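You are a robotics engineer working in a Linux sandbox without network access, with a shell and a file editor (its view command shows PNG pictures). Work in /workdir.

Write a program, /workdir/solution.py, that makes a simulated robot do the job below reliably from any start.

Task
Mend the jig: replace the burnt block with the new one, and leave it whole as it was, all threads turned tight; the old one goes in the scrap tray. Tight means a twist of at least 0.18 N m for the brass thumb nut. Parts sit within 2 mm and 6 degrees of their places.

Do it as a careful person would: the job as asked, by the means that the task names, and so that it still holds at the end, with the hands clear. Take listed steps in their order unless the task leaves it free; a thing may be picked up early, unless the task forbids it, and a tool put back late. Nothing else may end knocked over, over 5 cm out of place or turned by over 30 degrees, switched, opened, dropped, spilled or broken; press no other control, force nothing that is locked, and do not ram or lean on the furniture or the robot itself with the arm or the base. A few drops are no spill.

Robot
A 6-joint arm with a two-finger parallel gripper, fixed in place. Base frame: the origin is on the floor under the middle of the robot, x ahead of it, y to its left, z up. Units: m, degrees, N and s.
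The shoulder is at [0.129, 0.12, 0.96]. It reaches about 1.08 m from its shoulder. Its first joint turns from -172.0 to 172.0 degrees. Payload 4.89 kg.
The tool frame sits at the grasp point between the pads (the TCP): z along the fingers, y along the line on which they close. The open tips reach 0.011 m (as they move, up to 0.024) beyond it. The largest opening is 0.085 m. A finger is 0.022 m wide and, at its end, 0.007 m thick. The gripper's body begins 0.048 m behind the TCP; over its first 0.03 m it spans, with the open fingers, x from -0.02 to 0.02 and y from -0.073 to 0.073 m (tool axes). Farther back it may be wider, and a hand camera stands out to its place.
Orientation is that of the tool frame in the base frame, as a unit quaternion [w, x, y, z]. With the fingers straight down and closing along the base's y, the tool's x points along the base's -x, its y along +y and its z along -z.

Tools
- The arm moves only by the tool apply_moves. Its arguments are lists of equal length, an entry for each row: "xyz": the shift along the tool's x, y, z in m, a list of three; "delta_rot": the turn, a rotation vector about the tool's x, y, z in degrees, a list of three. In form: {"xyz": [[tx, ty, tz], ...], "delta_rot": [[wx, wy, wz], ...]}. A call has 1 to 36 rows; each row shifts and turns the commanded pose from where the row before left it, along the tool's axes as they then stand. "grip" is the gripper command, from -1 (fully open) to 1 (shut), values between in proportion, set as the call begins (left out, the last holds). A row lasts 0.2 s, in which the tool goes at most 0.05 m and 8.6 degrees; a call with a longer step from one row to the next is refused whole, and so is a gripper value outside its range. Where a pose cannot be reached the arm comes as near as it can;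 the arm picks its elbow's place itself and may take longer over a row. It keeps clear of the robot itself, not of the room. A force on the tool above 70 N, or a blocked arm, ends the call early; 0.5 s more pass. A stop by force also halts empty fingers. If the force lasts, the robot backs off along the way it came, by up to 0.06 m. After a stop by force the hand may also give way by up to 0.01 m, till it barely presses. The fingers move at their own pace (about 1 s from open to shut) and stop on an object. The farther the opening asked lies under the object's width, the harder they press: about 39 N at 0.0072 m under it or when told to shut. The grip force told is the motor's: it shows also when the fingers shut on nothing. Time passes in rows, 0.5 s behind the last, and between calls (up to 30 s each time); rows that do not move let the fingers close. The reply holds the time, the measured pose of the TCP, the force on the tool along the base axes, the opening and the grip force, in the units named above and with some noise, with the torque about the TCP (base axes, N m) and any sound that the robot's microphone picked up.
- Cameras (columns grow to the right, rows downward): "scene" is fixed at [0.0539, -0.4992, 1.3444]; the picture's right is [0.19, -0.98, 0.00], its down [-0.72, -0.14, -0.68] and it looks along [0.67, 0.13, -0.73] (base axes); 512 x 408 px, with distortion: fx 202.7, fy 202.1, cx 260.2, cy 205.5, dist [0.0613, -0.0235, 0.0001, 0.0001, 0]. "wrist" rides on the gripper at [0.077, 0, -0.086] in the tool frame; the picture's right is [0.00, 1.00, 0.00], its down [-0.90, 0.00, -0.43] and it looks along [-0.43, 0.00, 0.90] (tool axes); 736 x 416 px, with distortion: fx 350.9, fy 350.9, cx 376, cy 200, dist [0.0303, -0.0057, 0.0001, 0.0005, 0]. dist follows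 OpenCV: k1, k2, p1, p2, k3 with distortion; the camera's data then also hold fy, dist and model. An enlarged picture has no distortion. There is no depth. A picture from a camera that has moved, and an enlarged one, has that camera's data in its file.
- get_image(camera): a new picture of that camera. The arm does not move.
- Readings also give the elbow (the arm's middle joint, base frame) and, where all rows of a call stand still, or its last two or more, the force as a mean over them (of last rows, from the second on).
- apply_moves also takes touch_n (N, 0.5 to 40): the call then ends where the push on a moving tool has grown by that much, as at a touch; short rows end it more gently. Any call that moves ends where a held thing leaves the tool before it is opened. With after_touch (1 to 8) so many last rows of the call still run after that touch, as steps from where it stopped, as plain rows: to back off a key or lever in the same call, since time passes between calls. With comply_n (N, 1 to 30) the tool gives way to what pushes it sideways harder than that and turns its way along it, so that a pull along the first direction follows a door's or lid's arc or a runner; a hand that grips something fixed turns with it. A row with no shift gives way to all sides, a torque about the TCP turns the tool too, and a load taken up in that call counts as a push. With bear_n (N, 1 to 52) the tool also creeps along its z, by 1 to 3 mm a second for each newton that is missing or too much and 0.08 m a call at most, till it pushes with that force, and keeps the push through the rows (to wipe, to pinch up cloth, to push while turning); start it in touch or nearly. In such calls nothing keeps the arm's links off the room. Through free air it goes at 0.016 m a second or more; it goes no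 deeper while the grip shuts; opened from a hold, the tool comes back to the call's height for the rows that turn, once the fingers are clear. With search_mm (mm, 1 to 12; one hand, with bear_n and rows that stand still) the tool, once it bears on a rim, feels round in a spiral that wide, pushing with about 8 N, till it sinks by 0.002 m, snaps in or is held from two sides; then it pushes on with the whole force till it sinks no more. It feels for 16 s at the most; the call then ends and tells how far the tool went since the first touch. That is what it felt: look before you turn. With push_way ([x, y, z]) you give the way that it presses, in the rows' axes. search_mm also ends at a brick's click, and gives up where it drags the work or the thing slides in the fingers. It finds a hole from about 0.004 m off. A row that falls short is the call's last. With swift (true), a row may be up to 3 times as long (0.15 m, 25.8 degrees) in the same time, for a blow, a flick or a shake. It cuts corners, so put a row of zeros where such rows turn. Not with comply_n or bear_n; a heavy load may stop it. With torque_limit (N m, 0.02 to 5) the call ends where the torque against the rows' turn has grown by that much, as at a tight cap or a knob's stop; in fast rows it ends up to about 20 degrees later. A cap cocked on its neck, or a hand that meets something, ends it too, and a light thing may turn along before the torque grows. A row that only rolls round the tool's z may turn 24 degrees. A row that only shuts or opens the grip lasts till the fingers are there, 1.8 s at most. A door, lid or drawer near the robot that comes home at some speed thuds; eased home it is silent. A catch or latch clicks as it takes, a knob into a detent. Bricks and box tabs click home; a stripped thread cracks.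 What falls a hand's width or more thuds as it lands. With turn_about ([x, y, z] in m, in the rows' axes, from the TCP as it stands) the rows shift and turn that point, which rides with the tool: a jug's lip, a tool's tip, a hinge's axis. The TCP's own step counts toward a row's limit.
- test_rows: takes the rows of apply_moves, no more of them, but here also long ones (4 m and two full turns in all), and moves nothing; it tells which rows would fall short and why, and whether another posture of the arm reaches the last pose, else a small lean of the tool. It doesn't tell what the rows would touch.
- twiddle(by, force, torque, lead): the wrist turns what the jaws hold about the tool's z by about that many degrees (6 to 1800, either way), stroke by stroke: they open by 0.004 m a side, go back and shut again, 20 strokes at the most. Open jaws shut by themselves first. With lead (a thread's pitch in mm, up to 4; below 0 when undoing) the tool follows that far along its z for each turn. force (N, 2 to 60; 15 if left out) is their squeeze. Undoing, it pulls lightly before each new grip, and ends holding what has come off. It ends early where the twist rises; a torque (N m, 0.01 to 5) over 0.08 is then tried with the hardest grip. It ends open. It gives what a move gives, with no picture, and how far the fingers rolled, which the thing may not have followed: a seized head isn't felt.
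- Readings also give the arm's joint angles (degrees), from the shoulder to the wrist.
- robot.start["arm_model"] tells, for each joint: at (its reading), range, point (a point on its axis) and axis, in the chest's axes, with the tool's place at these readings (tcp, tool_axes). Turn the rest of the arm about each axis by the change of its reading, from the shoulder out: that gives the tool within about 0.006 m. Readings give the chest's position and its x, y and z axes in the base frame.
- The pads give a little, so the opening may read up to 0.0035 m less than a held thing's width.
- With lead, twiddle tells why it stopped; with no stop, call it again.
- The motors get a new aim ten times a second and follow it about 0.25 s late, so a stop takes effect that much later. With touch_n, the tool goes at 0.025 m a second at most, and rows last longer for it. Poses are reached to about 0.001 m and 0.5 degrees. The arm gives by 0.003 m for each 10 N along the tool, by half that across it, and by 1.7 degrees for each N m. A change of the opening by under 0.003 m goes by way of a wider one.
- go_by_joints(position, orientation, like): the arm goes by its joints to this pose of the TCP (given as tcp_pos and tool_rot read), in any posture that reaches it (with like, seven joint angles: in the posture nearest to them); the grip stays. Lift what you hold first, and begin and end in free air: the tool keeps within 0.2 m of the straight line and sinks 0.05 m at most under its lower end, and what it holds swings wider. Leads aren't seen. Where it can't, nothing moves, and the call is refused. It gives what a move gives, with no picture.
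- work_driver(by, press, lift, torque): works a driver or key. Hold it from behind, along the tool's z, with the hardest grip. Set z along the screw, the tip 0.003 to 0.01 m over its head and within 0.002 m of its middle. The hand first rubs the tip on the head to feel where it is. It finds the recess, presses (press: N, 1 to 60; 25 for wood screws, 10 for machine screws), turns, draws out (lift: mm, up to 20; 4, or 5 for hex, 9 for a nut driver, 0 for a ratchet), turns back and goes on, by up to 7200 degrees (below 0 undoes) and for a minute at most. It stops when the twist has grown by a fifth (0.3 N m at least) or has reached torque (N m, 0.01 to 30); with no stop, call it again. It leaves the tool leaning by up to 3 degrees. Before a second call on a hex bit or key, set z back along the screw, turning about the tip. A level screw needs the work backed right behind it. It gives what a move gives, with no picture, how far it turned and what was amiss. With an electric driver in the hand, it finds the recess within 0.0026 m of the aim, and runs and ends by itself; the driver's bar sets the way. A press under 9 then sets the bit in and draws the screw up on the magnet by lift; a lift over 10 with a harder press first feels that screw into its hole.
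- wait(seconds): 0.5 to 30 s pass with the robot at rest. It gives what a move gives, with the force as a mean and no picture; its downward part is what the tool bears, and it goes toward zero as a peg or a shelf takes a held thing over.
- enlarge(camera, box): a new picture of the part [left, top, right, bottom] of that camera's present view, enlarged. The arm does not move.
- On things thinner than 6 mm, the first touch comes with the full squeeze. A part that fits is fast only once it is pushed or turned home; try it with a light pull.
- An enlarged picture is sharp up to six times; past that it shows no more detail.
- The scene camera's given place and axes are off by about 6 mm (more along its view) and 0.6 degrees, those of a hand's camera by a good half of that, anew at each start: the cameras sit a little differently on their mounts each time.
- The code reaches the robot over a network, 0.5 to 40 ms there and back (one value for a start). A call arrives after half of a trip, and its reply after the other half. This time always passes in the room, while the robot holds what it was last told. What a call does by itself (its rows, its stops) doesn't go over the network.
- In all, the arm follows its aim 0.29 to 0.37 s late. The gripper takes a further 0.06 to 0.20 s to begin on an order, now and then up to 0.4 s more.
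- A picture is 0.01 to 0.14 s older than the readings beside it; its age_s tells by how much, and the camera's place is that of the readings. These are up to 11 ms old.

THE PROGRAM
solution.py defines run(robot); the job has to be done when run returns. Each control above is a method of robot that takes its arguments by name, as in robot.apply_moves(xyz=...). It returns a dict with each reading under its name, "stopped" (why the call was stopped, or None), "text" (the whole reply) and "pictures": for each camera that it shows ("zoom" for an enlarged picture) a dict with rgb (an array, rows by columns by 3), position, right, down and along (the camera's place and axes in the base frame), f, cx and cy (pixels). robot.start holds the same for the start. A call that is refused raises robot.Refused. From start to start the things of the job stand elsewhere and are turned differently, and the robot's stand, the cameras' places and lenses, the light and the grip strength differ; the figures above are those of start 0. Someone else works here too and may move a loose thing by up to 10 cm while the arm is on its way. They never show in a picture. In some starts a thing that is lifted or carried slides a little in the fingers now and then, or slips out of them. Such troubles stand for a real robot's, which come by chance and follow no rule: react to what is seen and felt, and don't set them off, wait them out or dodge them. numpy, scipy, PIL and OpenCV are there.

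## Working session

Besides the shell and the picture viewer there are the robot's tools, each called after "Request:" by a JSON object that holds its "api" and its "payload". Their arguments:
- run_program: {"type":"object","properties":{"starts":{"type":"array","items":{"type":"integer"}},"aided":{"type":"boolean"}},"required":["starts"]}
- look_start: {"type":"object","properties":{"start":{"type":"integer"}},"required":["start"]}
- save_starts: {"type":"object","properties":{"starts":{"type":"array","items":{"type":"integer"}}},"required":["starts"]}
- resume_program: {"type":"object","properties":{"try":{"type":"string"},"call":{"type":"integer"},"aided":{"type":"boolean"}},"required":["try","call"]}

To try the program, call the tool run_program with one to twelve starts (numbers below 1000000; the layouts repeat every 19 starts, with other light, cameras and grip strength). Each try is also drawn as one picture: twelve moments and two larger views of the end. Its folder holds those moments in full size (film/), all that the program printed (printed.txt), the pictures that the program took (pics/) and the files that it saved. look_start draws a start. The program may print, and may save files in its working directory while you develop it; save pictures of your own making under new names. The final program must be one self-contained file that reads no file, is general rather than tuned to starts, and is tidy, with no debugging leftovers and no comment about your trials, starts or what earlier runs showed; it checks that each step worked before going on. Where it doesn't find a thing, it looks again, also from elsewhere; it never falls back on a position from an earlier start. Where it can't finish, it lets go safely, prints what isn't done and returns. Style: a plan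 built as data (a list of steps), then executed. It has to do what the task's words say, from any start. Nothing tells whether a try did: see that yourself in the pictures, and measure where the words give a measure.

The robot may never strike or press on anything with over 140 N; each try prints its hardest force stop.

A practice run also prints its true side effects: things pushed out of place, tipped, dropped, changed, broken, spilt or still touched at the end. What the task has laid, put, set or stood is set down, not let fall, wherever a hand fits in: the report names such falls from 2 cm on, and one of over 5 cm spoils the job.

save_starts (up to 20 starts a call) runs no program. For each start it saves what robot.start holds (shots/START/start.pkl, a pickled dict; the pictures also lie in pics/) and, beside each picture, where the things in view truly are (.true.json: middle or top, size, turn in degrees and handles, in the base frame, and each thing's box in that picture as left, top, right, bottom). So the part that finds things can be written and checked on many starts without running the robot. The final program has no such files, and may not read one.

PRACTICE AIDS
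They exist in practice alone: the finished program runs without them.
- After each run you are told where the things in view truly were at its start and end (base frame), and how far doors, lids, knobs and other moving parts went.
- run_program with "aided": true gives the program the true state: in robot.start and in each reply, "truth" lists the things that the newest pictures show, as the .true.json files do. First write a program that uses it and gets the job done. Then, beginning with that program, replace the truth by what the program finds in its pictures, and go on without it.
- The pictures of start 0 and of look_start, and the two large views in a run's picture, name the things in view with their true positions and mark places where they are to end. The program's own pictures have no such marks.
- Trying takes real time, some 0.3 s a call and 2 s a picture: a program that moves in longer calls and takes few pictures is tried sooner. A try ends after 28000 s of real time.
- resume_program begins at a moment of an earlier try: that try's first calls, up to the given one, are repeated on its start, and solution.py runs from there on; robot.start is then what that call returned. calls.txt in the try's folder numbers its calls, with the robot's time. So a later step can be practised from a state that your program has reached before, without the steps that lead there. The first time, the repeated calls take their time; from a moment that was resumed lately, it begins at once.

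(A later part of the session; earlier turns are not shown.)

```bash
cd /workdir; ls; ls dev src; wc -l src/*; cat src/00_head.py src/10_geometry.py
```

```text
dev
pics
runs
shots
solution.py
src
src_old1
src_old2
start0
dev:
base.py
build.sh
drop.py
e1.py
e10.py
e11.py
e12.py
e2.py
e3.py
e4.py
e5.py
e6.py
e7.py
e8.py
e9.py
full.py
hooks.py
hooks0.py
mont.py
nuts.py
res.py
slip.py
st.py
sum.sh
t.py
t2.py
t3.py
t4.py
t5.py
t6.py
t7.py
t8.py
tv.py

src:
00_head.py
10_geometry.py
20_vision.py
30_arm.py
40_bench.py
45_hand.py
50_plan.py
   51 src/00_head.py
  239 src/10_geometry.py
  235 src/20_vision.py
  127 src/30_arm.py
  290 src/40_bench.py
  169 src/45_hand.py
  199 src/50_plan.py
 1310 total
"""Mend the test jig: swap its burnt contact block for the new one and clamp it again.

The hand's camera measures the jig, its own mount and every part. The steps are listed in PLAN at the end;
each one checks its result, and is begun again from what is then seen if it meets with trouble.
Lengths are in metres and angles in degrees. Poses are 4 x 4 matrices in the base frame.
"""
import functools
import itertools
import math

import cv2
import numpy as np
from scipy.ndimage import grey_dilation
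from scipy.optimize import least_squares
from scipy.spatial.transform import Rotation

MM = 0.001

# The things' sizes.
PLATE_SIZE = (0.136, 0.052, 0.010)
PLATE_WINDOW = (0.030, 0.012)
BLOCK_SIZE = (0.040, 0.024, 0.018)
PINS_SIZE = (0.024, 0.003, 0.0115)
TRAY_SIZE, TRAY_FLOOR = (0.130, 0.110, 0.030), 0.004
BASE_SIZE, POCKET_SIZE = (0.160, 0.100, 0.024), (0.050, 0.034, 0.007)
NUT_RADIUS, NUT_BORE, NUT_HEIGHT = 0.014, 0.0044, 0.015
KNURL_RADIUS, KNURL_HEIGHT, COLLAR_RADIUS = 0.0136, 0.010, 0.009
STUD_OFFSET, THREAD_PITCH, THREAD_LENGTH = 0.048, 0.00125, 0.0075
POST_SIZE, STUD_SIZE = (0.021, 0.021, 0.018), (0.008, 0.008, 0.039)
PLATE_LEVEL = BASE_SIZE[2] + BLOCK_SIZE[2] + PLATE_SIZE[2] / 2  # the clamped plate's middle over the bench
USUAL_BENCH_HEIGHT = 0.75  # a first guess, until the jig is measured

# The robot.
FULL_OPENING = 0.085
TIP_OPENINGS = (0.028, 0.036, 0.052, 0.060, 0.085)
TIP_REACHES = (0.0237, 0.0232, 0.0203, 0.0188, 0.0109)
MOST_ROWS = 36
HAND_LENGTH, WRIST_REACH, EASY_REACH = 0.24, 0.92, 0.87
LEANS = (-25.0, 55.0)  # about the line on which the fingers close; the camera limits the first

# Colours as (hue range, least saturation and, for a dark thing, most brightness against the picture's bright parts).
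# Each thing has a wide range first, then narrower ones that part it from its neighbours.
ORANGE = (((10, 45), 0.35), ((10, 31), 0.55))
CREAM = (((28, 110), 0.08), ((32, 80), 0.2))
BRASS = (((27, 140), 0.08), ((33, 140), 0.5), ((35, 75), 0.25))
BROWN = (((0, 60), 0.12, 0.9), ((10, 45), 0.25, 0.9), ((8, 50), 0.2, 0.65))
RED = (((-25, 11), 0.3),)
WARM = ((12, 75), 0.45)
TURQUOISE = ((150, 200), 0.3)


# ---------------------------------------------------------------- geometry

UP = np.array([0.0, 0.0, 1.0])


def frame(position, rotation=np.eye(3)):
    pose = np.eye(4)
    pose[:3, :3], pose[:3, 3] = rotation, position
    return pose


def turn(axis, degrees):
    return Rotation.from_euler(axis, degrees, degrees=True).as_matrix()


def level(position, yaw):
    return frame(position, turn('z', yaw))


def raised(pose, height):
    return frame(UP * height) @ pose


def at_height(pose, z):
    return raised(pose, z - pose[2, 3])


def carry_points(pose, points):
    return np.asarray(points, float) @ pose[:3, :3].T + pose[:3, 3]


def nudged(pose, change):
    """The pose shifted (mm) and turned (degrees) along its own axes."""
    return pose @ frame(change[:3] * MM, Rotation.from_rotvec(change[3:], degrees=True).as_matrix())


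def yaw_of(rotation):
    return math.degrees(math.atan2(rotation[1, 0], rotation[0, 0]))


def tilt_of(pose):
    """Degrees between the pose's z and straight up."""
    return math.degrees(math.acos(np.clip(pose[2, 2], -1, 1)))


def nearest_angle(angle, to, period=360.0):
    return to + (angle - to + period / 2) % period - period / 2


def way(yaw):
    return turn('z', yaw)[:, 0]


def fingers_down(heading, lean=(0.0, 0.0)):
    """Tool rotation with the camera's side towards the heading, leaning about the tool's x and y.

    A lean below 0 about y lowers the camera."""
    return turn('z', heading) @ turn('x', 180) @ Rotation.from_rotvec([*lean, 0], degrees=True).as_matrix()


def heading_and_lean(rotation):
    x, y, z, w = Rotation.from_matrix(turn('x', 180) @ rotation).as_quat()
    heading = -2 * math.degrees(math.atan2(z, w))
    return heading, Rotation.from_matrix(fingers_down(heading).T @ rotation).as_rotvec(degrees=True)[:2]


def tip_reach(opening):
    """How far the finger tips lie beyond the TCP."""
    return float(np.interp(opening, TIP_OPENINGS, TIP_REACHES))


def righting_lean(grip):
    """The lean that stands a part, held in this pose, as nearly upright as the hand allows."""
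    x, y, z = grip[:3, 2]
    if abs(y) > 0.7:
        return -math.copysign(30, y), 0.0
    return np.clip(-math.degrees(math.asin(y)), -30, 30), np.clip(math.degrees(math.atan2(x, -z)), *LEANS)


def filling(spans):
    """A grid of points through a box that is given by its span along each axis."""
    return np.array(list(itertools.product(*(np.linspace(*span, 7) for span in spans))))


@functools.lru_cache(maxsize=256)
def hand_points(opening):
    """Points that fill the fingers, the gripper, the camera and the wrist, in the tool's frame."""
    inner, tip = opening / 2, tip_reach(opening)
    boxes = (((-0.012, 0.012), (inner, inner + 0.009), (tip - 0.02, tip)),
             ((-0.012, 0.012), (inner, inner + 0.013), (tip - 0.035, tip - 0.02)),
             ((-0.016, 0.016), (inner, inner + 0.03), (-0.048, tip - 0.035)),
             ((-0.02, 0.02), (0, 0.073), (-0.078, -0.048)),
             ((-0.04, 0.1), (0, 0.04), (-0.13, -0.072)),
             ((-0.06, 0.06), (0, 0.06), (-0.3, -0.13)))
    half = np.vstack([filling(spans) for spans in boxes])
    return np.vstack([half, half * (1, -1, 1)])


def clearance(points, boxes):
    """The least gap between the points and the boxes, given as (pose, size); below 0 if a point lies inside one."""
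    return min((np.abs(pose[:3, :3].T @ (points.T - pose[:3, 3:])) - np.reshape(size, (3, 1)) / 2).max(0).min()
               for pose, size in boxes)


def apart(a, b):
    """The level distance between two poses."""
    return float(np.linalg.norm(a[:2, 3] - b[:2, 3]))


def turned_apart(a, b):
    return math.degrees(Rotation.from_matrix(a[:3, :3].T @ b[:3, :3]).magnitude())


# ---------------------------------------------------------------- shapes
# A shape has
#   corners: points whose hull is its outline;
#   edges(eye): rows of a point on a visible edge, the edge's direction, and the way from there into a visible face;
#   match: the share of these edges that a picture has to bear out; roughness: how far they stray (mm);
#   rests: the turns about x and y in which it may come to lie;
#   closings: the lines on which fingers can close on it;
#   grip_height: how far over its middle the TCP stands when it is held;
#   fitting: the length over which it is guided into its place, the push for that, and the gap that may be left.

def box_corners(size, centre=(0, 0, 0)):
    return np.array(list(itertools.product((-0.5, 0.5), repeat=3))) * size + centre


def circle(radius, z, x=0.0, count=36):
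    angle = np.arange(count) * 2 * np.pi / count
    radial = np.c_[np.cos(angle), np.sin(angle), np.zeros(count)]
    return radial * radius + (x, 0, z), np.cross(UP, radial), radial


def line_edge(start, end, inward, spacing=0.002):
    start, end = np.array(start, float), np.array(end, float)
    length = np.linalg.norm(end - start)
    share = np.linspace(0.0015, length - 0.0015, max(3, int(length / spacing))) / length
    return np.hstack([start + share[:, None] * (end - start),
                      np.tile(np.r_[(end - start) / length, inward], (len(share), 1))])


def box_edges(size, eye, creases):
    half, axes, rows = np.array(size) / 2, np.eye(3), []
    for a, b in itertools.combinations(range(3), 2):
        run = axes[3 - a - b] * half
        for sa, sb in itertools.product((-1, 1), repeat=2):
            seen_a, seen_b = sa * eye[a] > half[a], sb * eye[b] > half[b]
            if seen_a != seen_b or (seen_a and creases):
                middle = (sa * axes[a] + sb * axes[b]) * half
                rows.append(line_edge(middle - run, middle + run, -sb * axes[b] if seen_a else -sa * axes[a]))
    return np.vstack(rows)


def rectangle_edges(length, width, z, inward):
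    """The rim of a level rectangle; the part's face lies inside it (1) or around it (-1)."""
    x, y = length / 2, width / 2
    return np.vstack([line_edge((-x, s * y, z), (x, s * y, z), (0, -s * inward, 0)) for s in (-1, 1)] +
                     [line_edge((s * x, -y, z), (s * x, y, z), (-s * inward, 0, 0)) for s in (-1, 1)])


class Plate:
    size, colours, match, roughness = PLATE_SIZE, ORANGE, 0.7, 0.25
    rests = ((0, 0), (40, 0), (80, 0))
    closings = (way(90), UP)
    grip_height, fitting = 0.017, (0.021, 5, 0.0015)
    corners = box_corners(PLATE_SIZE)

    @staticmethod
    def edges(eye):
        top = math.copysign(PLATE_SIZE[2] / 2, eye[2])
        return np.vstack([box_edges(PLATE_SIZE, eye, False), rectangle_edges(*PLATE_WINDOW, top, -1)])


class ClampedPlate(Plate):
    corners = np.vstack([Plate.corners] + [circle(NUT_RADIUS, PLATE_SIZE[2] / 2 + NUT_HEIGHT, side * STUD_OFFSET)[0]
                                           for side in (-1, 1)])

    @staticmethod
    def edges(eye):
        rows = Plate.edges(eye)
        for side, height in itertools.product((-1, 1), np.linspace(0, NUT_HEIGHT, 5) + PLATE_SIZE[2] / 2):
            share = (height - rows[:, 2:3]) / (eye[2] - rows[:, 2:3])
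            crossing = rows[:, :2] + share * (eye[:2] - rows[:, :2])
            rows = rows[np.linalg.norm(crossing - (side * STUD_OFFSET, 0), axis=1) > NUT_RADIUS + 0.002]
        return rows


class Block:
    size, colours, match, roughness = BLOCK_SIZE, CREAM, 0.65, 0.25
    rests = ((0, 0), (45, 0), (90, 0), (136, 0), (0, 45), (0, 90))
    closings = (way(90), way(0))
    grip_height, fitting = 0.024, (0.008, 16, 0.0013)
    corners = np.vstack([box_corners(BLOCK_SIZE), box_corners(PINS_SIZE, (0, 0, (BLOCK_SIZE[2] + PINS_SIZE[2]) / 2))])

    @staticmethod
    def edges(eye):
        rows = box_edges(BLOCK_SIZE, eye, True)
        return rows[rows[:, 2] > POCKET_SIZE[2] - BLOCK_SIZE[2] / 2] if eye[2] > np.hypot(*eye[:2]) else rows


class BurntBlock(Block):
    colours, match = BROWN, 0.5
    corners = box_corners(BLOCK_SIZE)  # its pins are black and do not show in its outline


class Nut:
    size, colours, match, roughness = (2 * NUT_RADIUS, 2 * NUT_RADIUS, NUT_HEIGHT), BRASS, 0.55, 0.42
    rests = ((0, 0), (30, 0), (90, 0), (180, 0))
    closings = (*(way(yaw) for yaw in range(0, 180, 15)), UP)
    grip_height, fitting = 0.018, (0.0035, 5, 0.0018)
    corners = np.vstack([circle(NUT_RADIUS, NUT_HEIGHT / 2 - depth)[0] for depth in (0, KNURL_HEIGHT)] +
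                        [circle(COLLAR_RADIUS, -NUT_HEIGHT / 2)[0]])

    @staticmethod
    def edges(eye):
        """A flat face that is seen at a low angle mirrors the bench, so then only the round sides count."""
        top, aside = NUT_HEIGHT / 2, np.hypot(*eye[:2])
        rims = [(KNURL_RADIUS, top, 1), (KNURL_RADIUS, top - KNURL_HEIGHT, -1)]
        rows = []
        if abs(eye[2]) < 0.7 * aside:
            rims.append((COLLAR_RADIUS, -top, -1))
            for side in (-1, 1):
                radial = way(yaw_of(eye[:, None]) + side * math.degrees(math.acos(KNURL_RADIUS / aside)))
                rows.append(line_edge(*(radius * radial + UP * z for radius, z, _ in rims[:2]), -radial, 0.0006))
        for radius, z, outward in rims:
            points, along, radial = circle(radius, z, count=round(radius / 0.00018))
            if outward * eye[2] > 0.7 * aside:
                rows += [np.hstack([points, along, -radial]), np.hstack(circle(NUT_BORE, outward * top))]
            else:
                rows.append(np.hstack([points, along, 0 * radial - outward * UP])[radial @ eye > radius])
        return np.vstack(rows)


class Tray:
    size, colours = TRAY_SIZE, RED
    corners = np.vstack([box_corners((TRAY_SIZE[0] - a, TRAY_SIZE[1] - b, 0), (0, 0, TRAY_SIZE[2] / 2))
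                         for a, b in ((0.008, 0), (0, 0.008))] + [box_corners(np.array(TRAY_SIZE) - (0.014, 0.014, 0))])
```

```bash
cd /workdir; cat src/20_vision.py
```

```text
# ---------------------------------------------------------------- pictures

class View:
    """A picture with its camera; `mount` corrects the camera's given place."""

    def __init__(self, picture, tool=None, opening=0.0, mount=np.eye(4)):
        self.rgb = np.asarray(picture['rgb'], np.float32)
        left, _, right = np.linalg.svd(np.array([picture['right'], picture['down'], picture['along']], float).T)
        self.given = frame(picture['position'], left @ right)
        self.pose = self.given @ mount
        self.focal = np.array([picture['f'], picture.get('fy', picture['f'])], float)
        self.centre = np.array([picture['cx'], picture['cy']], float) - 0.5
        self.lens = np.array(picture.get('dist', np.zeros(5)), float)
        self.size = np.array(self.rgb.shape[1::-1])
        self.tool, self.opening = tool, opening
        self.smooth = cv2.GaussianBlur(self.rgb, (0, 0), 0.8)
        self.hue, self.saturation, self.value = cv2.split(cv2.cvtColor(self.smooth / 255, cv2.COLOR_RGB2HSV))

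    @property
    def eye(self):
        return self.pose[:3, 3]

    def grain(self, pose):
        """Millimetres to a pixel at the pose."""
        return float(np.linalg.norm(pose[:3, 3] - self.eye) / self.focal[0] / MM)

    def bend(self, flat):
        k1, k2, p1, p2, k3 = self.lens
        x, y = flat[..., 0], flat[..., 1]
        r2 = np.minimum(x * x + y * y, 3.0)
        scale = 1 + r2 * (k1 + r2 * (k2 + r2 * k3))
        return np.stack([x * scale + 2 * p1 * x * y + p2 * (r2 + 2 * x * x),
                         y * scale + p1 * (r2 + 2 * y * y) + 2 * p2 * x * y], -1)

    def project(self, points, camera=None):
        camera = self.pose if camera is None else camera
        local = (np.asarray(points, float) - camera[:3, 3]) @ camera[:3, :3]
        flat = np.clip(local[..., :2] / np.maximum(local[..., 2:], 1e-4), -8, 8)
        return self.bend(flat) * self.focal + self.centre

    def on_level(self, pixels, z):
        """Where the pixels' rays meet the height z."""
        bent = (np.asarray(pixels, float) - self.centre) / self.focal
        flat = bent.copy()
        for _ in range(6):
            flat += bent - self.bend(flat)
        rays = np.concatenate([flat, np.ones_like(flat[..., :1])], -1) @ self.pose[:3, :3].T
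        return self.eye + rays * (z - self.eye[2]) / np.minimum(rays[..., 2:], -1e-3)

    @staticmethod
    def sample(image, pixels):
        pixels = np.asarray(pixels, np.float32)
        return cv2.remap(image.astype(np.float32), pixels[..., 0], pixels[..., 1], cv2.INTER_LINEAR)

    def clear(self, margin=0.003):
        """The pixels that neither the fingers nor the picture's border cover."""
        mask = np.zeros(self.rgb.shape[:2], np.uint8)
        mask[3:-3, 3:-3] = 1
        if self.tool is not None:
            inner, tip = self.opening / 2 - margin, tip_reach(self.opening) + margin
            spans = (((-0.012, 0.012), (inner, inner + 0.018), (-0.03, tip)),
                     ((-0.016, 0.016), (inner, inner + 0.03), (-0.04, tip - 0.033)),
                     ((-0.021, 0.021), (inner, 0.08), (-0.06, tip - 0.052)),
                     ((-0.021, 0.021), (0, 0.08), (-0.07, -0.046)))
            for span, side in itertools.product(spans, (-1, 1)):
                corners = np.array(list(itertools.product(*span))) * (1, side, 1)
                pixels = self.project(carry_points(self.tool, corners))
                cv2.fillConvexPoly(mask, cv2.convexHull(np.round(pixels).astype(np.int32)), 0)
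        return mask > 0

    def painted(self, hues, palest, brightest=np.inf):
        lit = (self.value > 0.06) & (self.value < brightest * np.percentile(self.value[::8, ::8], 85))
        return ((self.hue - hues[0]) % 360 < hues[1] - hues[0]) & (self.saturation > palest) & lit

    def bare_bench(self, jig):
        """The pixels that have the colour of the bench round the jig."""
        ring = self.project(carry_points(jig, circle(0.12, -PLATE_LEVEL, count=90)[0]))[None]
        coloured = self.painted(*TURQUOISE) & self.clear()
        hues = self.sample(self.hue, ring)[self.sample(coloured, ring) > 0.99]
        return coloured & (np.abs(self.hue - (np.median(hues) if len(hues) else np.inf)) < 9)

    def patches(self, mask, smallest=12):
        """The mask's connected patches, largest first, each as its pixels."""
        count, labels, stats, _ = cv2.connectedComponentsWithStats(mask.astype(np.uint8))
        order = sorted(range(1, count), key=lambda k: -stats[k, cv2.CC_STAT_AREA])
        return [np.argwhere(labels == k)[:, ::-1] for k in order[:25] if stats[k, cv2.CC_STAT_AREA] >= smallest]


OUTLINE_WAYS = circle(1.0, 0.0, count=32)[0][:, :2]


def softened(misfits):
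    """Misfits scaled so that large ones count by their size, not by its square."""
    return misfits / (1 + misfits ** 2) ** 0.25


def fit_outline(shape, pose, sightings, leeway):
    """Fit the shape's outline to patches, given as (view, pixels). Returns the pose and the misfit in mm.

    `leeway` is how far the pose may be off along and about its own axes (mm, degrees).
    Where a patch runs into the fingers or the border, the shape may reach beyond it."""
    leeway, bounds = np.array(leeway, float), []
    for view, pixels in sightings:
        spread = pixels @ OUTLINE_WAYS.T
        outermost = pixels[spread.argmax(0)]
        free = cv2.erode(view.clear().astype(np.uint8), np.ones((5, 5), np.uint8))
        bounds.append((view, spread.max(0), free[outermost[:, 1], outermost[:, 0]] == 0, view.grain(pose)))

    def misfits(change):
        corners, parts = carry_points(nudged(pose, change * leeway), shape.corners), []
        for view, extent, cut, scale in bounds:
            beyond = ((view.project(corners) @ OUTLINE_WAYS.T).max(0) - extent) * scale
            parts.append(np.where(cut & (beyond > 0), 0.02 * beyond, beyond))
        return np.concatenate(parts)

    best = least_squares(lambda change: np.r_[softened(misfits(change)), change], np.zeros(6), max_nfev=40).x
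    return nudged(pose, best * leeway), float(np.mean(np.abs(misfits(best))))


def find_edges(view, shape, pose, reach):
    """Seek the shape's edges within `reach` mm. Returns model points, normals, pixels and the number sought."""
    grain = view.grain(pose)
    reach, inset = max(2.0, reach / grain), max(2.5, 0.7 / grain)
    rows = shape.edges(carry_points(np.linalg.inv(pose), view.eye))
    points = rows[:, :3]
    pixels, ahead, inside = (view.project(carry_points(pose, points + step))
                             for step in (0, 1e-4 * rows[:, 3:6], 1e-4 * rows[:, 6:]))
    along = (ahead - pixels) / (np.linalg.norm(ahead - pixels, axis=1, keepdims=True) + 1e-12)
    normal = along[:, ::-1] * (1, -1)
    normal *= np.where(np.sum(normal * (inside - pixels), axis=1, keepdims=True) > 0, -1, 1)
    steps = np.arange(-reach - 1, reach + 1.1, 0.5)
    track = pixels[:, None] + steps[:, None] * normal[:, None]
    profile = sum(view.sample(view.smooth, track + side * along[:, None]) for side in (-1, 0, 1)) / 3
    slope = np.linalg.norm(profile[:, 2:] - profile[:, :-2], axis=2)
    track, steps = track[:, 1:-1], steps[1:-1]
    own = view.sample(view.painted(*shape.colours[0]), track - inset * normal[:, None])
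    peak = np.zeros_like(slope, bool)
    peak[:, 1:-1] = (slope[:, 1:-1] >= slope[:, :-2]) & (slope[:, 1:-1] > slope[:, 2:])
    score = np.sqrt(slope) * peak * (own > 0.5) * np.exp(-0.5 * (steps / reach) ** 2)
    index, best = np.arange(len(points)), np.clip(score.argmax(1), 1, len(steps) - 2)
    before, at, after = (slope[index, best + k] for k in (-1, 0, 1))
    offset = steps[best] + 0.25 * np.clip((after - before) / np.maximum(2 * at - before - after, 1e-6), -1, 1)
    visible = view.sample(view.clear(0.001), pixels[None])[0] > 0.99
    found = visible & (score[index, best] > 0) & (at > 4)
    return points[found], normal[found], (pixels + offset[:, None] * normal)[found], int(visible.sum())


def fit_edges(shape, pose, views, leeway, mount_leeway=None, reaches=(3, 2, 1, 0.7)):
    """Fit the shape's edges in the views; with `mount_leeway`, the camera's mount as well.

    Returns the pose, the share of the visible edges that agree with it, and the mount."""
    mount = np.linalg.inv(views[0].given) @ views[0].pose
    leeway = np.array(list(leeway) + list(mount_leeway or ()), float)
    units = [max(1.0, shape.roughness / view.grain(pose)) for view in views]
    change = np.zeros(len(leeway))

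    def unpack(values):
        values = values * leeway
        return nudged(pose, values[:6]), nudged(mount, values[6:]) if mount_leeway else mount

    def misfits(values):
        trial, trial_mount = unpack(values)
        return np.concatenate([
            np.sum((view.project(carry_points(trial, points), view.given @ trial_mount) - pixels) * normal, 1) / unit
            for view, unit, (points, normal, pixels, _) in zip(views, units, edges)])

    for reach in reaches:
        fitted, fitted_mount = unpack(change)
        for view in views:
            view.pose = view.given @ fitted_mount
        edges = [find_edges(view, shape, fitted, reach) for view in views]
        for _ in range(3):
            weight = 0.6 / np.hypot(1, misfits(change) / (0.7 * reach))
            change = least_squares(lambda values: np.r_[misfits(values) * weight, values], change, max_nfev=4).x
    fitted, fitted_mount = unpack(change)
    return fitted, float(np.sum(np.abs(misfits(change)) < 1.2) / max(20, sum(e[3] for e in edges))), fitted_mount


def level_outline(view, pixels, z):
    """The patch laid on the height z: its level pose, with x along its longer side, its length and its width."""
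    middle, (length, width), yaw = cv2.minAreaRect(view.on_level(pixels, z)[:, :2].astype(np.float32))
    return level((*middle, z), yaw + 90 * (width > length)), max(length, width), min(length, width)


def rough_jig(view, bench):
    """The warm patch that best matches the clamped plate, with the bench all round it; or None."""
    best, best_score = None, 0.0
    for pixels in view.patches(view.painted(*WARM) & view.clear()):
        pose, length, width = level_outline(view, pixels, bench + PLATE_LEVEL)
        ring = view.project(carry_points(pose, circle(0.11, -PLATE_LEVEL)[0]))
        surround = view.sample(view.painted(*TURQUOISE), ring[None]).mean()
        score = surround - 0.3 - abs(math.log(length / 0.14 + 1e-9)) - 0.5 * abs(math.log(width / 0.057 + 1e-9))
        if score > best_score and np.linalg.norm(pose[:2, 3]) < 1.3:
            best, best_score = (pose, pixels), score
    return best


def patches_like(shape, view, z, colours):
    """Patches of these colours and of about the shape's size, each with its level pose at the height z."""
    found = []
    for colour in colours:
        mask = cv2.morphologyEx((view.painted(*colour) & view.clear()).astype(np.uint8), cv2.MORPH_OPEN, np.ones((3, 3)))
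        for pixels in view.patches(mask, 60):
            pose, length, width = level_outline(view, pixels, z)
            if 0.6 < length / shape.size[0] < 2.0 and width > 0.5 * min(shape.size):
                found.append((pose, pixels))
    return found


def upright_fit(shape, guess, view, pixels):
    """The pose at the guess's height, standing level, that best gives the patch's outline; and the misfit."""
    return min((fit_outline(shape, guess @ level((0, 0, 0), yaw), [(view, pixels)], (20, 20, 0.5, 0.1, 0.1, 45))
                for yaw in (0, 90)), key=lambda fit: fit[1])


def tumbled_fit(shape, guess, views):
    """The pose, at any height and on any side, that the views bear out best; and the share of its edges seen."""
    fits = []
    for colour in shape.colours:
        sightings = []
        for view in views:
            patches = [pixels for _, pixels in patches_like(shape, view, guess[2, 3], [colour])]
            middle = view.project(guess[:3, 3])
            sightings += [(view, min(patches, key=lambda p: np.linalg.norm(p.mean(0) - middle)))] if patches else []
        if len(sightings) > 1:
            start, _, _ = level_outline(*sightings[0], guess[2, 3])
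            fits += [fit_outline(shape, start @ frame((0, 0, 0), turn('z', yaw) @ turn('xy', rest)), sightings, (20,) * 6)
                     for rest in shape.rests for yaw in (0, 90, 180, 270)]
    distinct = []
    for pose, misfit in sorted(fits, key=lambda fit: fit[1]):
        if misfit < 4 and all(pose[:3, 2] @ other[:3, 2] < 0.97 or apart(pose, other) > 0.003 for other, _ in distinct):
            distinct.append((pose, misfit))
    results = [fit_edges(shape, pose, views, (5, 5, 5, 10, 10, 10), reaches=(4, 3, 2, 1, 0.7))[:2] + (misfit,)
               for pose, misfit in distinct[:6]]
    return max(results, key=lambda result: result[1] - 0.1 * result[2], default=(guess, 0.0))[:2]
```

```bash
cd /workdir; cat src/30_arm.py src/40_bench.py
```

```text
# ---------------------------------------------------------------- the arm

class Trouble(Exception):
    """A step did not go as it should."""


class Arm:
    """Sends poses to the robot as rows, and keeps track of the pose that it has asked for (`aim`)."""

    def __init__(self, robot):
        self.robot = robot
        self.read(robot.start)
        self.aim = self.pose.copy()
        first_joint = np.array(robot.start['arm_model']['point'][0]) @ np.array(robot.start['chest axes'])
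        self.foot = first_joint + robot.start['chest position']
        self.camera_place = carry_points(np.linalg.inv(self.pose), robot.start['pictures']['wrist']['position'])
        self.mount = np.eye(4)

    def read(self, reply):
        self.reply = reply
        self.pose = frame(reply['tcp_pos'], Rotation.from_quat(np.roll(reply['tool_rot'], -1)).as_matrix())
        self.opening = reply['width']
        self.grips = reply['grasp_force'] > 10 and self.opening > 0.004
        self.force = np.array(reply.get('mean force', reply['contact_force']))
        self.twist = reply['wrist_torque'][2]

    def neutral(self, position):
        """The heading at which the wrist is in the middle of its range."""
        return math.degrees(math.atan2(self.foot[1] - position[1], self.foot[0] - position[0]))

    def easiest(self, yaw, position, period=180.0):
        return nearest_angle(yaw, self.neutral(position), period)

    def can_take(self, pose):
        """Whether the arm can come down to the pose from above."""
        wrist = pose[:3, 3] - HAND_LENGTH * pose[:3, 2]
        if np.linalg.norm((wrist - self.foot)[:2]) > WRIST_REACH or abs(self.wrist_turn(pose)) > 150:
            return False
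        rows, _ = self.rows_for(self.line(raised(pose, 0.09), 0.05)[::-3][::-1] + [pose])
        return 'would fall short' not in self.robot.test_rows(**rows)

    def wrist_turn(self, pose):
        return nearest_angle(heading_and_lean(pose[:3, :3])[0] - self.neutral(pose[:3, 3]), 0)

    def rows_for(self, waypoints):
        """The rows that lead through the waypoints, and the pose in which they end."""
        aim, shifts, turns = self.aim, [], []
        for waypoint in waypoints:
            step = np.linalg.inv(aim) @ waypoint
            shifts.append(np.round(step[:3, 3], 4).tolist())
            turns.append(np.round(Rotation.from_matrix(step[:3, :3]).as_rotvec(degrees=True), 1).tolist())
            aim = nudged(aim, np.r_[np.array(shifts[-1]) / MM, turns[-1]])
        return {'xyz': shifts, 'delta_rot': turns}, aim

    def follow(self, waypoints, opening=None, **options):
        """One row for each waypoint. Returns whether a touch or a torque that was asked for ended the move."""
        if opening is not None:
            options['grip'] = float(np.clip(1 - 2 * opening / FULL_OPENING, -1, 1))
        for first in range(0, len(waypoints), MOST_ROWS):
            rows, self.aim = self.rows_for(waypoints[first:first + MOST_ROWS])
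            self.read(self.robot.apply_moves(**rows, **options))
            stop = self.reply['stopped']
            if stop:
                upright = "on the row's line" in stop and apart(self.aim, self.pose) < 0.002
                self.aim = at_height(self.aim, self.pose[2, 3]) if upright else self.pose.copy()
                if 'asked' not in stop:
                    raise Trouble(stop)
                return True
            if 'out of reach' in self.reply['text']:
                self.aim = self.pose.copy()
                if options.keys() - {'grip'}:
                    raise Trouble('the arm falls short')
                break
        return False

    def line(self, target, step):
        """Waypoints straight to the target; the heading changes by way of the wrist's middle."""
        ends = []
        for pose in (self.aim, target):
            heading, lean = heading_and_lean(pose[:3, :3])
            ends.append(np.r_[pose[:3, 3], self.easiest(heading, pose[:3, 3], 360.0), lean])
        ends[1][3] += nearest_angle(self.neutral(ends[1]), self.neutral(ends[0])) - self.neutral(ends[1])
        change = ends[1] - ends[0]
        count = math.ceil(max(np.linalg.norm(change[:3]) / step, np.linalg.norm(change[3:]) / 8.0, 1))
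        return [frame(at[:3], fingers_down(at[3], at[4:])) for at in np.linspace(*ends, count + 1)[1:]]

    def move(self, target, opening=None, step=0.04):
        self.follow(self.line(target, step), opening)

    def feel(self, target, force, step=0.002):
        """Go straight to the target. Returns whether something was touched on the way."""
        return self.follow(self.line(target, step), touch_n=force)

    def roll(self, degrees, rise=0.0, opening=None, rate=23.5, **options):
        """Turn about the fingers' axis, anticlockwise from above; a new opening is taken up first."""
        count = math.ceil(abs(degrees) / rate)
        shares = [0.0] * (0 if opening is None else 3) + list(np.arange(1, count + 1) / count)
        waypoints = [nudged(self.aim, share * np.array([0, 0, -rise / MM, 0, 0, -degrees])) for share in shares]
        return self.follow(waypoints, opening, **options)

    def set_opening(self, opening):
        self.follow([self.aim], opening)

    def rest(self):
        """Let the arm settle; in free air, take the chance to bring `aim` in line with where it stands."""
        self.read(self.robot.wait(seconds=0.5))
        offset = self.pose[:3, 3] - self.aim[:3, 3]
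        if np.linalg.norm(offset) > 0.005 or turned_apart(self.pose, self.aim) > 3:
            self.aim = self.pose.copy()
        elif np.linalg.norm(self.force) < 1.5:
            self.aim = frame(0.25 * offset) @ self.aim

    def view_of(self, picture):
        return View({**picture, 'position': carry_points(self.pose, self.camera_place)},
                    self.pose, self.opening, self.mount)

    def look(self):
        self.rest()
        return self.view_of(self.robot.get_image(camera='wrist')['pictures']['wrist'])

    def look_closer(self, view, points):
        """The part of the present view that holds the points, enlarged."""
        pixels = view.project(points)
        corners = np.clip([pixels.min(0) - 14, pixels.max(0) + 14], 0, view.size)
        return self.view_of(self.robot.enlarge(camera='wrist', box=corners.astype(int).ravel().tolist())['pictures']['zoom'])


# ---------------------------------------------------------------- the bench

# Poses of the hand as (along the jig, towards its front, over the plate, heading from the front, lean about y).
OVERVIEWS = ((0.11, 0.05, 0.26, 0, 0), (0.25, 0.08, 0.20, 0, 0), (0.16, -0.08, 0.20, 0, 0))
FURTHER_VIEWS = ((0.02, 0, 0.16, 90, 0), (0.10, 0.14, 0.20, 90, 0), (0.35, 0.05, 0.20, 45, 0), (0.15, -0.05, 0.20, 180, 0))
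MEASURING = (((0.02, 0.06, 0.11, 90, 0), (0.02, -0.06, 0.11, 90, 0), (0, 0, 0.09, 0, -28)),
             ((0, 0, 0.05, 0, 20), (0, -0.02, 0.06, 0, 0), (0, 0, 0.05, 0, -28), (0, 0, 0.05, 180, 0)))
TRAVEL_HEIGHT = 0.07  # of the TCP over the clamped plate
WORK_RADIUS = 0.55  # loose things are sought this far from the jig
FAR_LIMIT = 0.115  # the hand goes no farther past the jig's middle, since the leaflet stands behind it
# Zones to keep out of, as (foot, size) in the jig's axes: behind that limit, the bench, and the height of loose things.
LEAFLET_ZONE = ((-FAR_LIMIT - 0.25, 0, 0), (0.5, 0.5, 0.3))
BENCH_ZONE = ((0, 0, -0.1), (3, 3, 0.1))
LOOSE_ZONE = ((0, 0, 0), (3, 3, TRAY_SIZE[2]))


class Part:
    def __init__(self, name, shape, home, seated):
        self.name, self.shape = name, shape
        self.home = home  # its pose in the whole jig
        self.pose = home  # where it was last seen or put
        self.seated = seated  # it sits in the jig or on its thread
        self.lost = False  # it may lie anyhow
        self.grip = None  # its pose in the tool's frame while it is held
        self.body = filling(zip(shape.corners.min(0), shape.corners.max(0)))

    @property
    def corners(self):
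        return carry_points(self.pose, self.shape.corners)

    @property
    def boxes(self):
        if self.shape is not Tray:
            low, high = self.shape.corners.min(0), self.shape.corners.max(0)
            return [(self.pose @ frame((low + high) / 2), high - low)]
        size, wall = np.array(TRAY_SIZE), 0.006
        return [(self.pose @ frame(side * axis * (size - wall) / 2), size * (1 - axis) + wall * axis)
                for side, axis in [*itertools.product((-1, 1), np.eye(3)[:2]), (-1, UP)]]

    def is_home(self):
        period = 1.0 if self.shape is Nut else 180.0
        return (np.linalg.norm(self.pose[:3, 3] - self.home[:3, 3]) < 0.002 and tilt_of(self.pose) < 4 and
                abs(nearest_angle(yaw_of(self.pose) - yaw_of(self.home), 0, period)) < 4)

    def sits_square(self):
        """Whether it is held upright, by its middle and across its width."""
        across = 1.0 if self.shape is Nut else abs(self.grip[1, 1])
        return (self.grip[2, 2] < -math.cos(math.radians(4 if self.shape is Nut else 10)) and across > 0.98 and
                abs(self.grip[0, 3]) < (0.002 if self.shape is Nut else 0.008))


class Bench:
    """Finds the jig and the loose things, and knows where the hand can go among them."""

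    def __init__(self, robot):
        self.robot, self.arm = robot, Arm(robot)
        self.jig = None  # the clamped plate's pose, with x towards the robot's end
        self.height = USUAL_BENCH_HEIGHT
        self.overviews, self.parts, self.held = [], {}, None
        self.bumps = []  # poses at which the hand met something that was not foreseen

    # ---- getting about

    @property
    def travel_height(self):
        return self.height + PLATE_LEVEL + TRAVEL_HEIGHT

    def rise(self):
        if self.arm.aim[2, 3] < self.travel_height - 0.002:
            self.arm.move(at_height(self.arm.aim, self.travel_height))

    def go(self, target, opening=None):
        """Rise clear of everything, cross to the target and sink to it."""
        crossing = apart(self.arm.aim, target) > 0.006 or turned_apart(self.arm.aim, target) > 10
        if crossing and self.held:
            self.carry(self.held, target)
        elif crossing:
            self.rise()
            if target[2, 3] < self.travel_height - 0.002:
                self.arm.move(at_height(target, self.travel_height), opening)
        self.arm.move(target, opening)

    def carry(self, part, target):
        """Take the held part over the target, gently and low, so that it has not far to fall if it slips."""
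        points = np.vstack([hand_points(self.arm.opening), carry_points(part.grip, part.body)])
        boxes, path, heights = self.obstacles(part, LOOSE_ZONE), [self.arm.aim, *self.arm.line(target, 0.012)], []
        for pose in path:
            heights.append(self.travel_height + 0.03)
            while clearance(carry_points(at_height(pose, heights[-1] - 0.003), points), boxes) > 0.009:
                heights[-1] -= 0.003
        heights = grey_dilation(heights, structure=(-0.06, -0.03, 0, 0, 0, -0.03, -0.06))  # ramps, not steps
        start, *path = [at_height(pose, z) for pose, z in zip(path, heights)]
        self.arm.move(start)
        if self.arm.follow(path, touch_n=10):
            raise Trouble(f'the {part.name} met something on its way')
        self.check_hold(part)

    def check_hold(self, part):
        if not self.arm.grips:
            raise Trouble(f'the {part.name} is not in the fingers')
        part.pose = self.arm.pose @ part.grip

    def look_from(self, pose):
        self.go(pose, None if self.held else FULL_OPENING)
        return self.arm.look()

    def stand(self, along, forward, over, heading, lean):
        yaw = yaw_of(self.jig)
        side = math.copysign(1, nearest_angle(self.arm.neutral(self.jig[:3, 3]) - yaw, 0))
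        return frame(carry_points(self.jig, (along, side * forward, over)),
                     fingers_down(yaw + side * (90 - heading), (0, lean)))

    def over(self, pose, height, heading):
        """The hand straight over the pose, so far above the travel height, or as near to there as it may go."""
        outward = (pose[:3, 3] - self.arm.foot) * (1, 1, 0)
        within_reach = self.arm.foot + outward * min(1.0, EASY_REACH / np.linalg.norm(outward))
        local = carry_points(np.linalg.inv(self.jig), within_reach)
        position = carry_points(self.jig, (max(local[0], 0.07 - FAR_LIMIT), local[1], TRAVEL_HEIGHT + height))
        return frame(position, fingers_down(heading))

    def obstacles(self, part, *zones):
        """Everything but the part, and the zones, as boxes."""
        top = BASE_SIZE[2]
        standing = [((0, 0, 0), BASE_SIZE), ((0, 0, top), POCKET_SIZE), *zones]
        standing += [((side * STUD_OFFSET, 0, top), size) for side in (-1, 1) for size in (POST_SIZE, STUD_SIZE)]
        return ([(self.jig @ frame(foot + UP * (size[2] / 2 - PLATE_LEVEL)), size) for foot, size in standing] +
                [box for other in self.parts.values() if other is not part for box in other.boxes])

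    # ---- the jig

    def wide_views(self):
        yield View(self.robot.start['pictures']['scene'])
        for bearing in (0, -30, -60, -90, 30, 60, 90):
            position = self.arm.foot * (1, 1, 0) + 0.55 * way(bearing) + UP * (self.height + 0.35)
            yield self.look_from(frame(position, fingers_down(bearing + 180)))
            yield View(self.robot.get_image(camera='scene')['pictures']['scene'])

    def adopt(self, pose):
        self.jig = level(pose[:3, 3], self.arm.easiest(yaw_of(pose), pose[:3, 3]))
        self.height = pose[2, 3] - PLATE_LEVEL

    def find_jig(self):
        for view in self.wide_views():
            found = rough_jig(view, self.height)
            if found:
                self.adopt(found[0])
                view = self.look_from(self.stand(*OVERVIEWS[0]))
                found = rough_jig(view, self.height)
            if found:
                pose, _ = fit_outline(ClampedPlate, found[0], [(view, found[1])], (30, 30, 30, 0.1, 0.1, 10))
                pose, share, _ = fit_edges(ClampedPlate, pose, [view], (20, 20, 20, 0.1, 0.1, 10), reaches=(6, 4, 2, 2))
                if share > 0.6:
                    self.adopt(pose)
                    return
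        raise Trouble('the jig is not to be seen')

    def measure_jig(self):
        """Fit the plate and the camera's mount together in views from several sides, first from afar."""
        views = []
        for stands, reaches in zip(MEASURING, ((14, 10, 7, 4, 2, 1.2), (10, 7, 7, 4, 4, 2, 1.2, 0.8, 0.8))):
            for stand in stands:
                self.arm.move(self.stand(*stand), FULL_OPENING)
                views.append(self.arm.look())
            pose, share, self.arm.mount = fit_edges(ClampedPlate, self.jig, views, (20, 20, 20, 0.05, 0.05, 10),
                                                    (8, 8, 8, 0.6, 0.6, 0.6), reaches)
            self.adopt(pose)
            if share < 0.75:
                raise Trouble('the plate is not seen clearly enough')
        pocket = raised(self.jig, -(PLATE_SIZE[2] + BLOCK_SIZE[2]) / 2)
        near, far = (self.jig @ frame((side * STUD_OFFSET, 0, (PLATE_SIZE[2] + NUT_HEIGHT) / 2)) for side in (1, -1))
        self.parts = {part.name: part for part in (
            Part('near nut', Nut, near, True), Part('far nut', Nut, far, True), Part('plate', Plate, self.jig, True),
            Part('burnt block', BurntBlock, pocket, True), Part('new block', Block, pocket, False),
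            Part('tray', Tray, self.jig, False))}

    # ---- the loose things

    def survey(self, *names):
        """Take overviews of the bench, and find the named things."""
        missing, self.overviews = [self.parts[name] for name in names], []
        for stand in OVERVIEWS:
            self.overviews.append(self.look_from(self.stand(*stand)))
            missing = [part for part in missing if not self.recognise(part, self.overviews[-1])]
        for part in missing:
            self.search(part)

    def free_spot(self, part):
        """A level pose on the bare bench, handy to the jig, with room for the part and the fingers."""
        cell = 0.004
        grid = np.stack(np.meshgrid(np.arange(-0.15, 0.5, cell), np.arange(-0.35, 0.35, cell), [-PLATE_LEVEL]), -1)[:, :, 0]
        points = carry_points(self.jig, grid)
        bare = np.zeros(grid.shape[:2], bool)
        for view in self.overviews:
            bare |= view.sample(view.bare_bench(self.jig), view.project(points)) > 0.9
        bare = cv2.morphologyEx(bare.astype(np.uint8), cv2.MORPH_CLOSE, np.ones((3, 3), np.uint8))
        for other in self.parts.values():
            if other is not part:
                local = carry_points(np.linalg.inv(level(other.pose[:3, 3], yaw_of(other.pose))), points)
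                bare[np.all(np.abs(local[..., :2]) < np.array(other.shape.size[:2]) / 2 + 0.015, -1)] = 0
        for bump in self.bumps:
            bare[np.linalg.norm(points[..., :2] - bump[:2, 3], axis=-1) < 0.02] = 0
        room = cv2.distanceTransform(np.pad(bare, 1), cv2.DIST_L2, 5)[1:-1, 1:-1] * cell
        run = 1 + 2 * round((part.shape.size[0] - part.shape.size[1]) / 2 / cell)
        room = cv2.erode(room, np.ones((1, run), np.uint8)) - part.shape.size[1] / 2
        reach = np.linalg.norm(points[..., :2] - self.arm.foot[:2], axis=-1) - apart(self.jig, frame(self.arm.foot))
        cost = np.linalg.norm(grid[..., :2], axis=-1) - 3 * np.minimum(room, 0.05)
        cost[(room < 0.025) | (grid[..., 0] < 0) | (reach > 0)] = np.inf
        if not np.isfinite(cost.min()):
            raise Trouble('there is no free place on the bench')
        return level(points.reshape(-1, 3)[cost.argmin()], yaw_of(self.jig))

    def others_at(self, pose, part):
        """The other parts that are known to lie at the pose."""
        return [other for other in self.parts.values()
                if other is not part and other.shape is not Tray and not other.lost and apart(pose, other.pose) < 0.018]

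    def candidates(self, part, view, z):
        """Patches that may be the part, each with a level pose at the height z; the likeliest first."""
        found = []
        for guess, pixels in patches_like(part.shape, view, z, part.shape.colours):
            taken = self.others_at(guess, part)
            if (apart(guess, self.jig) < WORK_RADIUS and all(other.shape is not part.shape for other in taken) and
                    carry_points(np.linalg.inv(self.jig), guess[:3, 3])[0] > -FAR_LIMIT - 0.05):
                found.append((round(apart(guess, part.pose) / 0.03) + 10 * bool(taken), guess, pixels))
        return [entry[1:] for entry in sorted(found, key=lambda entry: entry[0])]

    def confirm(self, part, view, guess, leeway=(3, 3, 0.3, 0.1, 0.1, 5)):
        """Whether the present view shows the part close to the guess. If so, its exact pose is noted."""
        close = self.arm.look_closer(view, carry_points(guess, part.shape.corners))
        pose, share, _ = fit_edges(part.shape, guess, [close], leeway)
        if share > part.shape.match:
            self.note(part, pose)
        return share > part.shape.match

    @staticmethod
    def note(part, pose):
        """Of the poses that look alike, keep the one nearest to the part's last."""
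        turns = [np.eye(3), turn('z', 180)] + [turn('x', 180), turn('y', 180)] * (part.shape in (Plate, BurntBlock))
        alike = [pose @ frame((0, 0, 0), rotation) for rotation in turns]
        part.pose = min(alike, key=lambda other: (round(tilt_of(other)), turned_apart(other, part.pose)))
        part.lost = False

    def recognise(self, part, view):
        """Seek the part standing upright on the bench in the present view."""
        for guess, pixels in self.candidates(part, view, self.height + part.shape.size[2] / 2):
            pose, misfit = upright_fit(part.shape, guess, view, pixels)
            if misfit < 3 and part.shape is Tray:
                self.note(part, pose)
                return True
            if misfit < 3 and self.confirm(part, view, pose):
                return True
        return False

    def study(self, part, guess):
        """Look at a place from three sides to see whether the part lies there, and how."""
        surroundings = carry_points(guess, box_corners(np.full(3, 0.6 * max(part.shape.size) + 0.03)))
        views = []
        for heading in (-60, 0, 60):
            view = self.look_from(self.over(guess, 0.02, self.arm.neutral(guess[:3, 3]) + heading))
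            views.append(self.arm.look_closer(view, surroundings))
        pose, share = tumbled_fit(part.shape, guess, views)
        if share < part.shape.match or any(abs(pose[2, 3] - other.pose[2, 3]) < 0.008 for other in self.others_at(pose, part)):
            return False
        self.note(part, pose)
        if tilt_of(part.pose) < 4 and abs(pose[2, 3] - self.height - part.shape.size[2] / 2) < 0.002:
            part.pose = at_height(level(pose[:3, 3], yaw_of(part.pose)), self.height + part.shape.size[2] / 2)
        return True

    def search(self, part):
        """Look where the part was last known to be, then all over the bench."""
        stands = [self.over(part.pose, 0.08, self.arm.neutral(part.pose[:3, 3]))]
        studied = []
        for stand in stands + [self.stand(*stand) for stand in OVERVIEWS + FURTHER_VIEWS]:
            view = self.look_from(stand)
            if not part.lost and self.recognise(part, view):
                return
            for guess, _ in [] if part.shape is Tray else self.candidates(part, view, self.height + 0.02)[:3]:
                if all(apart(guess, place) > 0.02 for place in studied) and apart(guess, part.pose) < 0.2 + 0.05 * len(studied):
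                    studied.append(guess)
                    if self.study(part, guess):
                        return
        raise Trouble(f'the {part.name} is not to be seen')

    def find(self, part):
        heading = self.arm.easiest(yaw_of(part.pose), part.pose[:3, 3], 1.0 if part.shape is Nut else 180.0)
        height = 0.05 * (part.shape is Tray)
        if part.lost or not self.recognise(part, self.look_from(self.over(part.pose, height, heading))):
            self.search(part)
```

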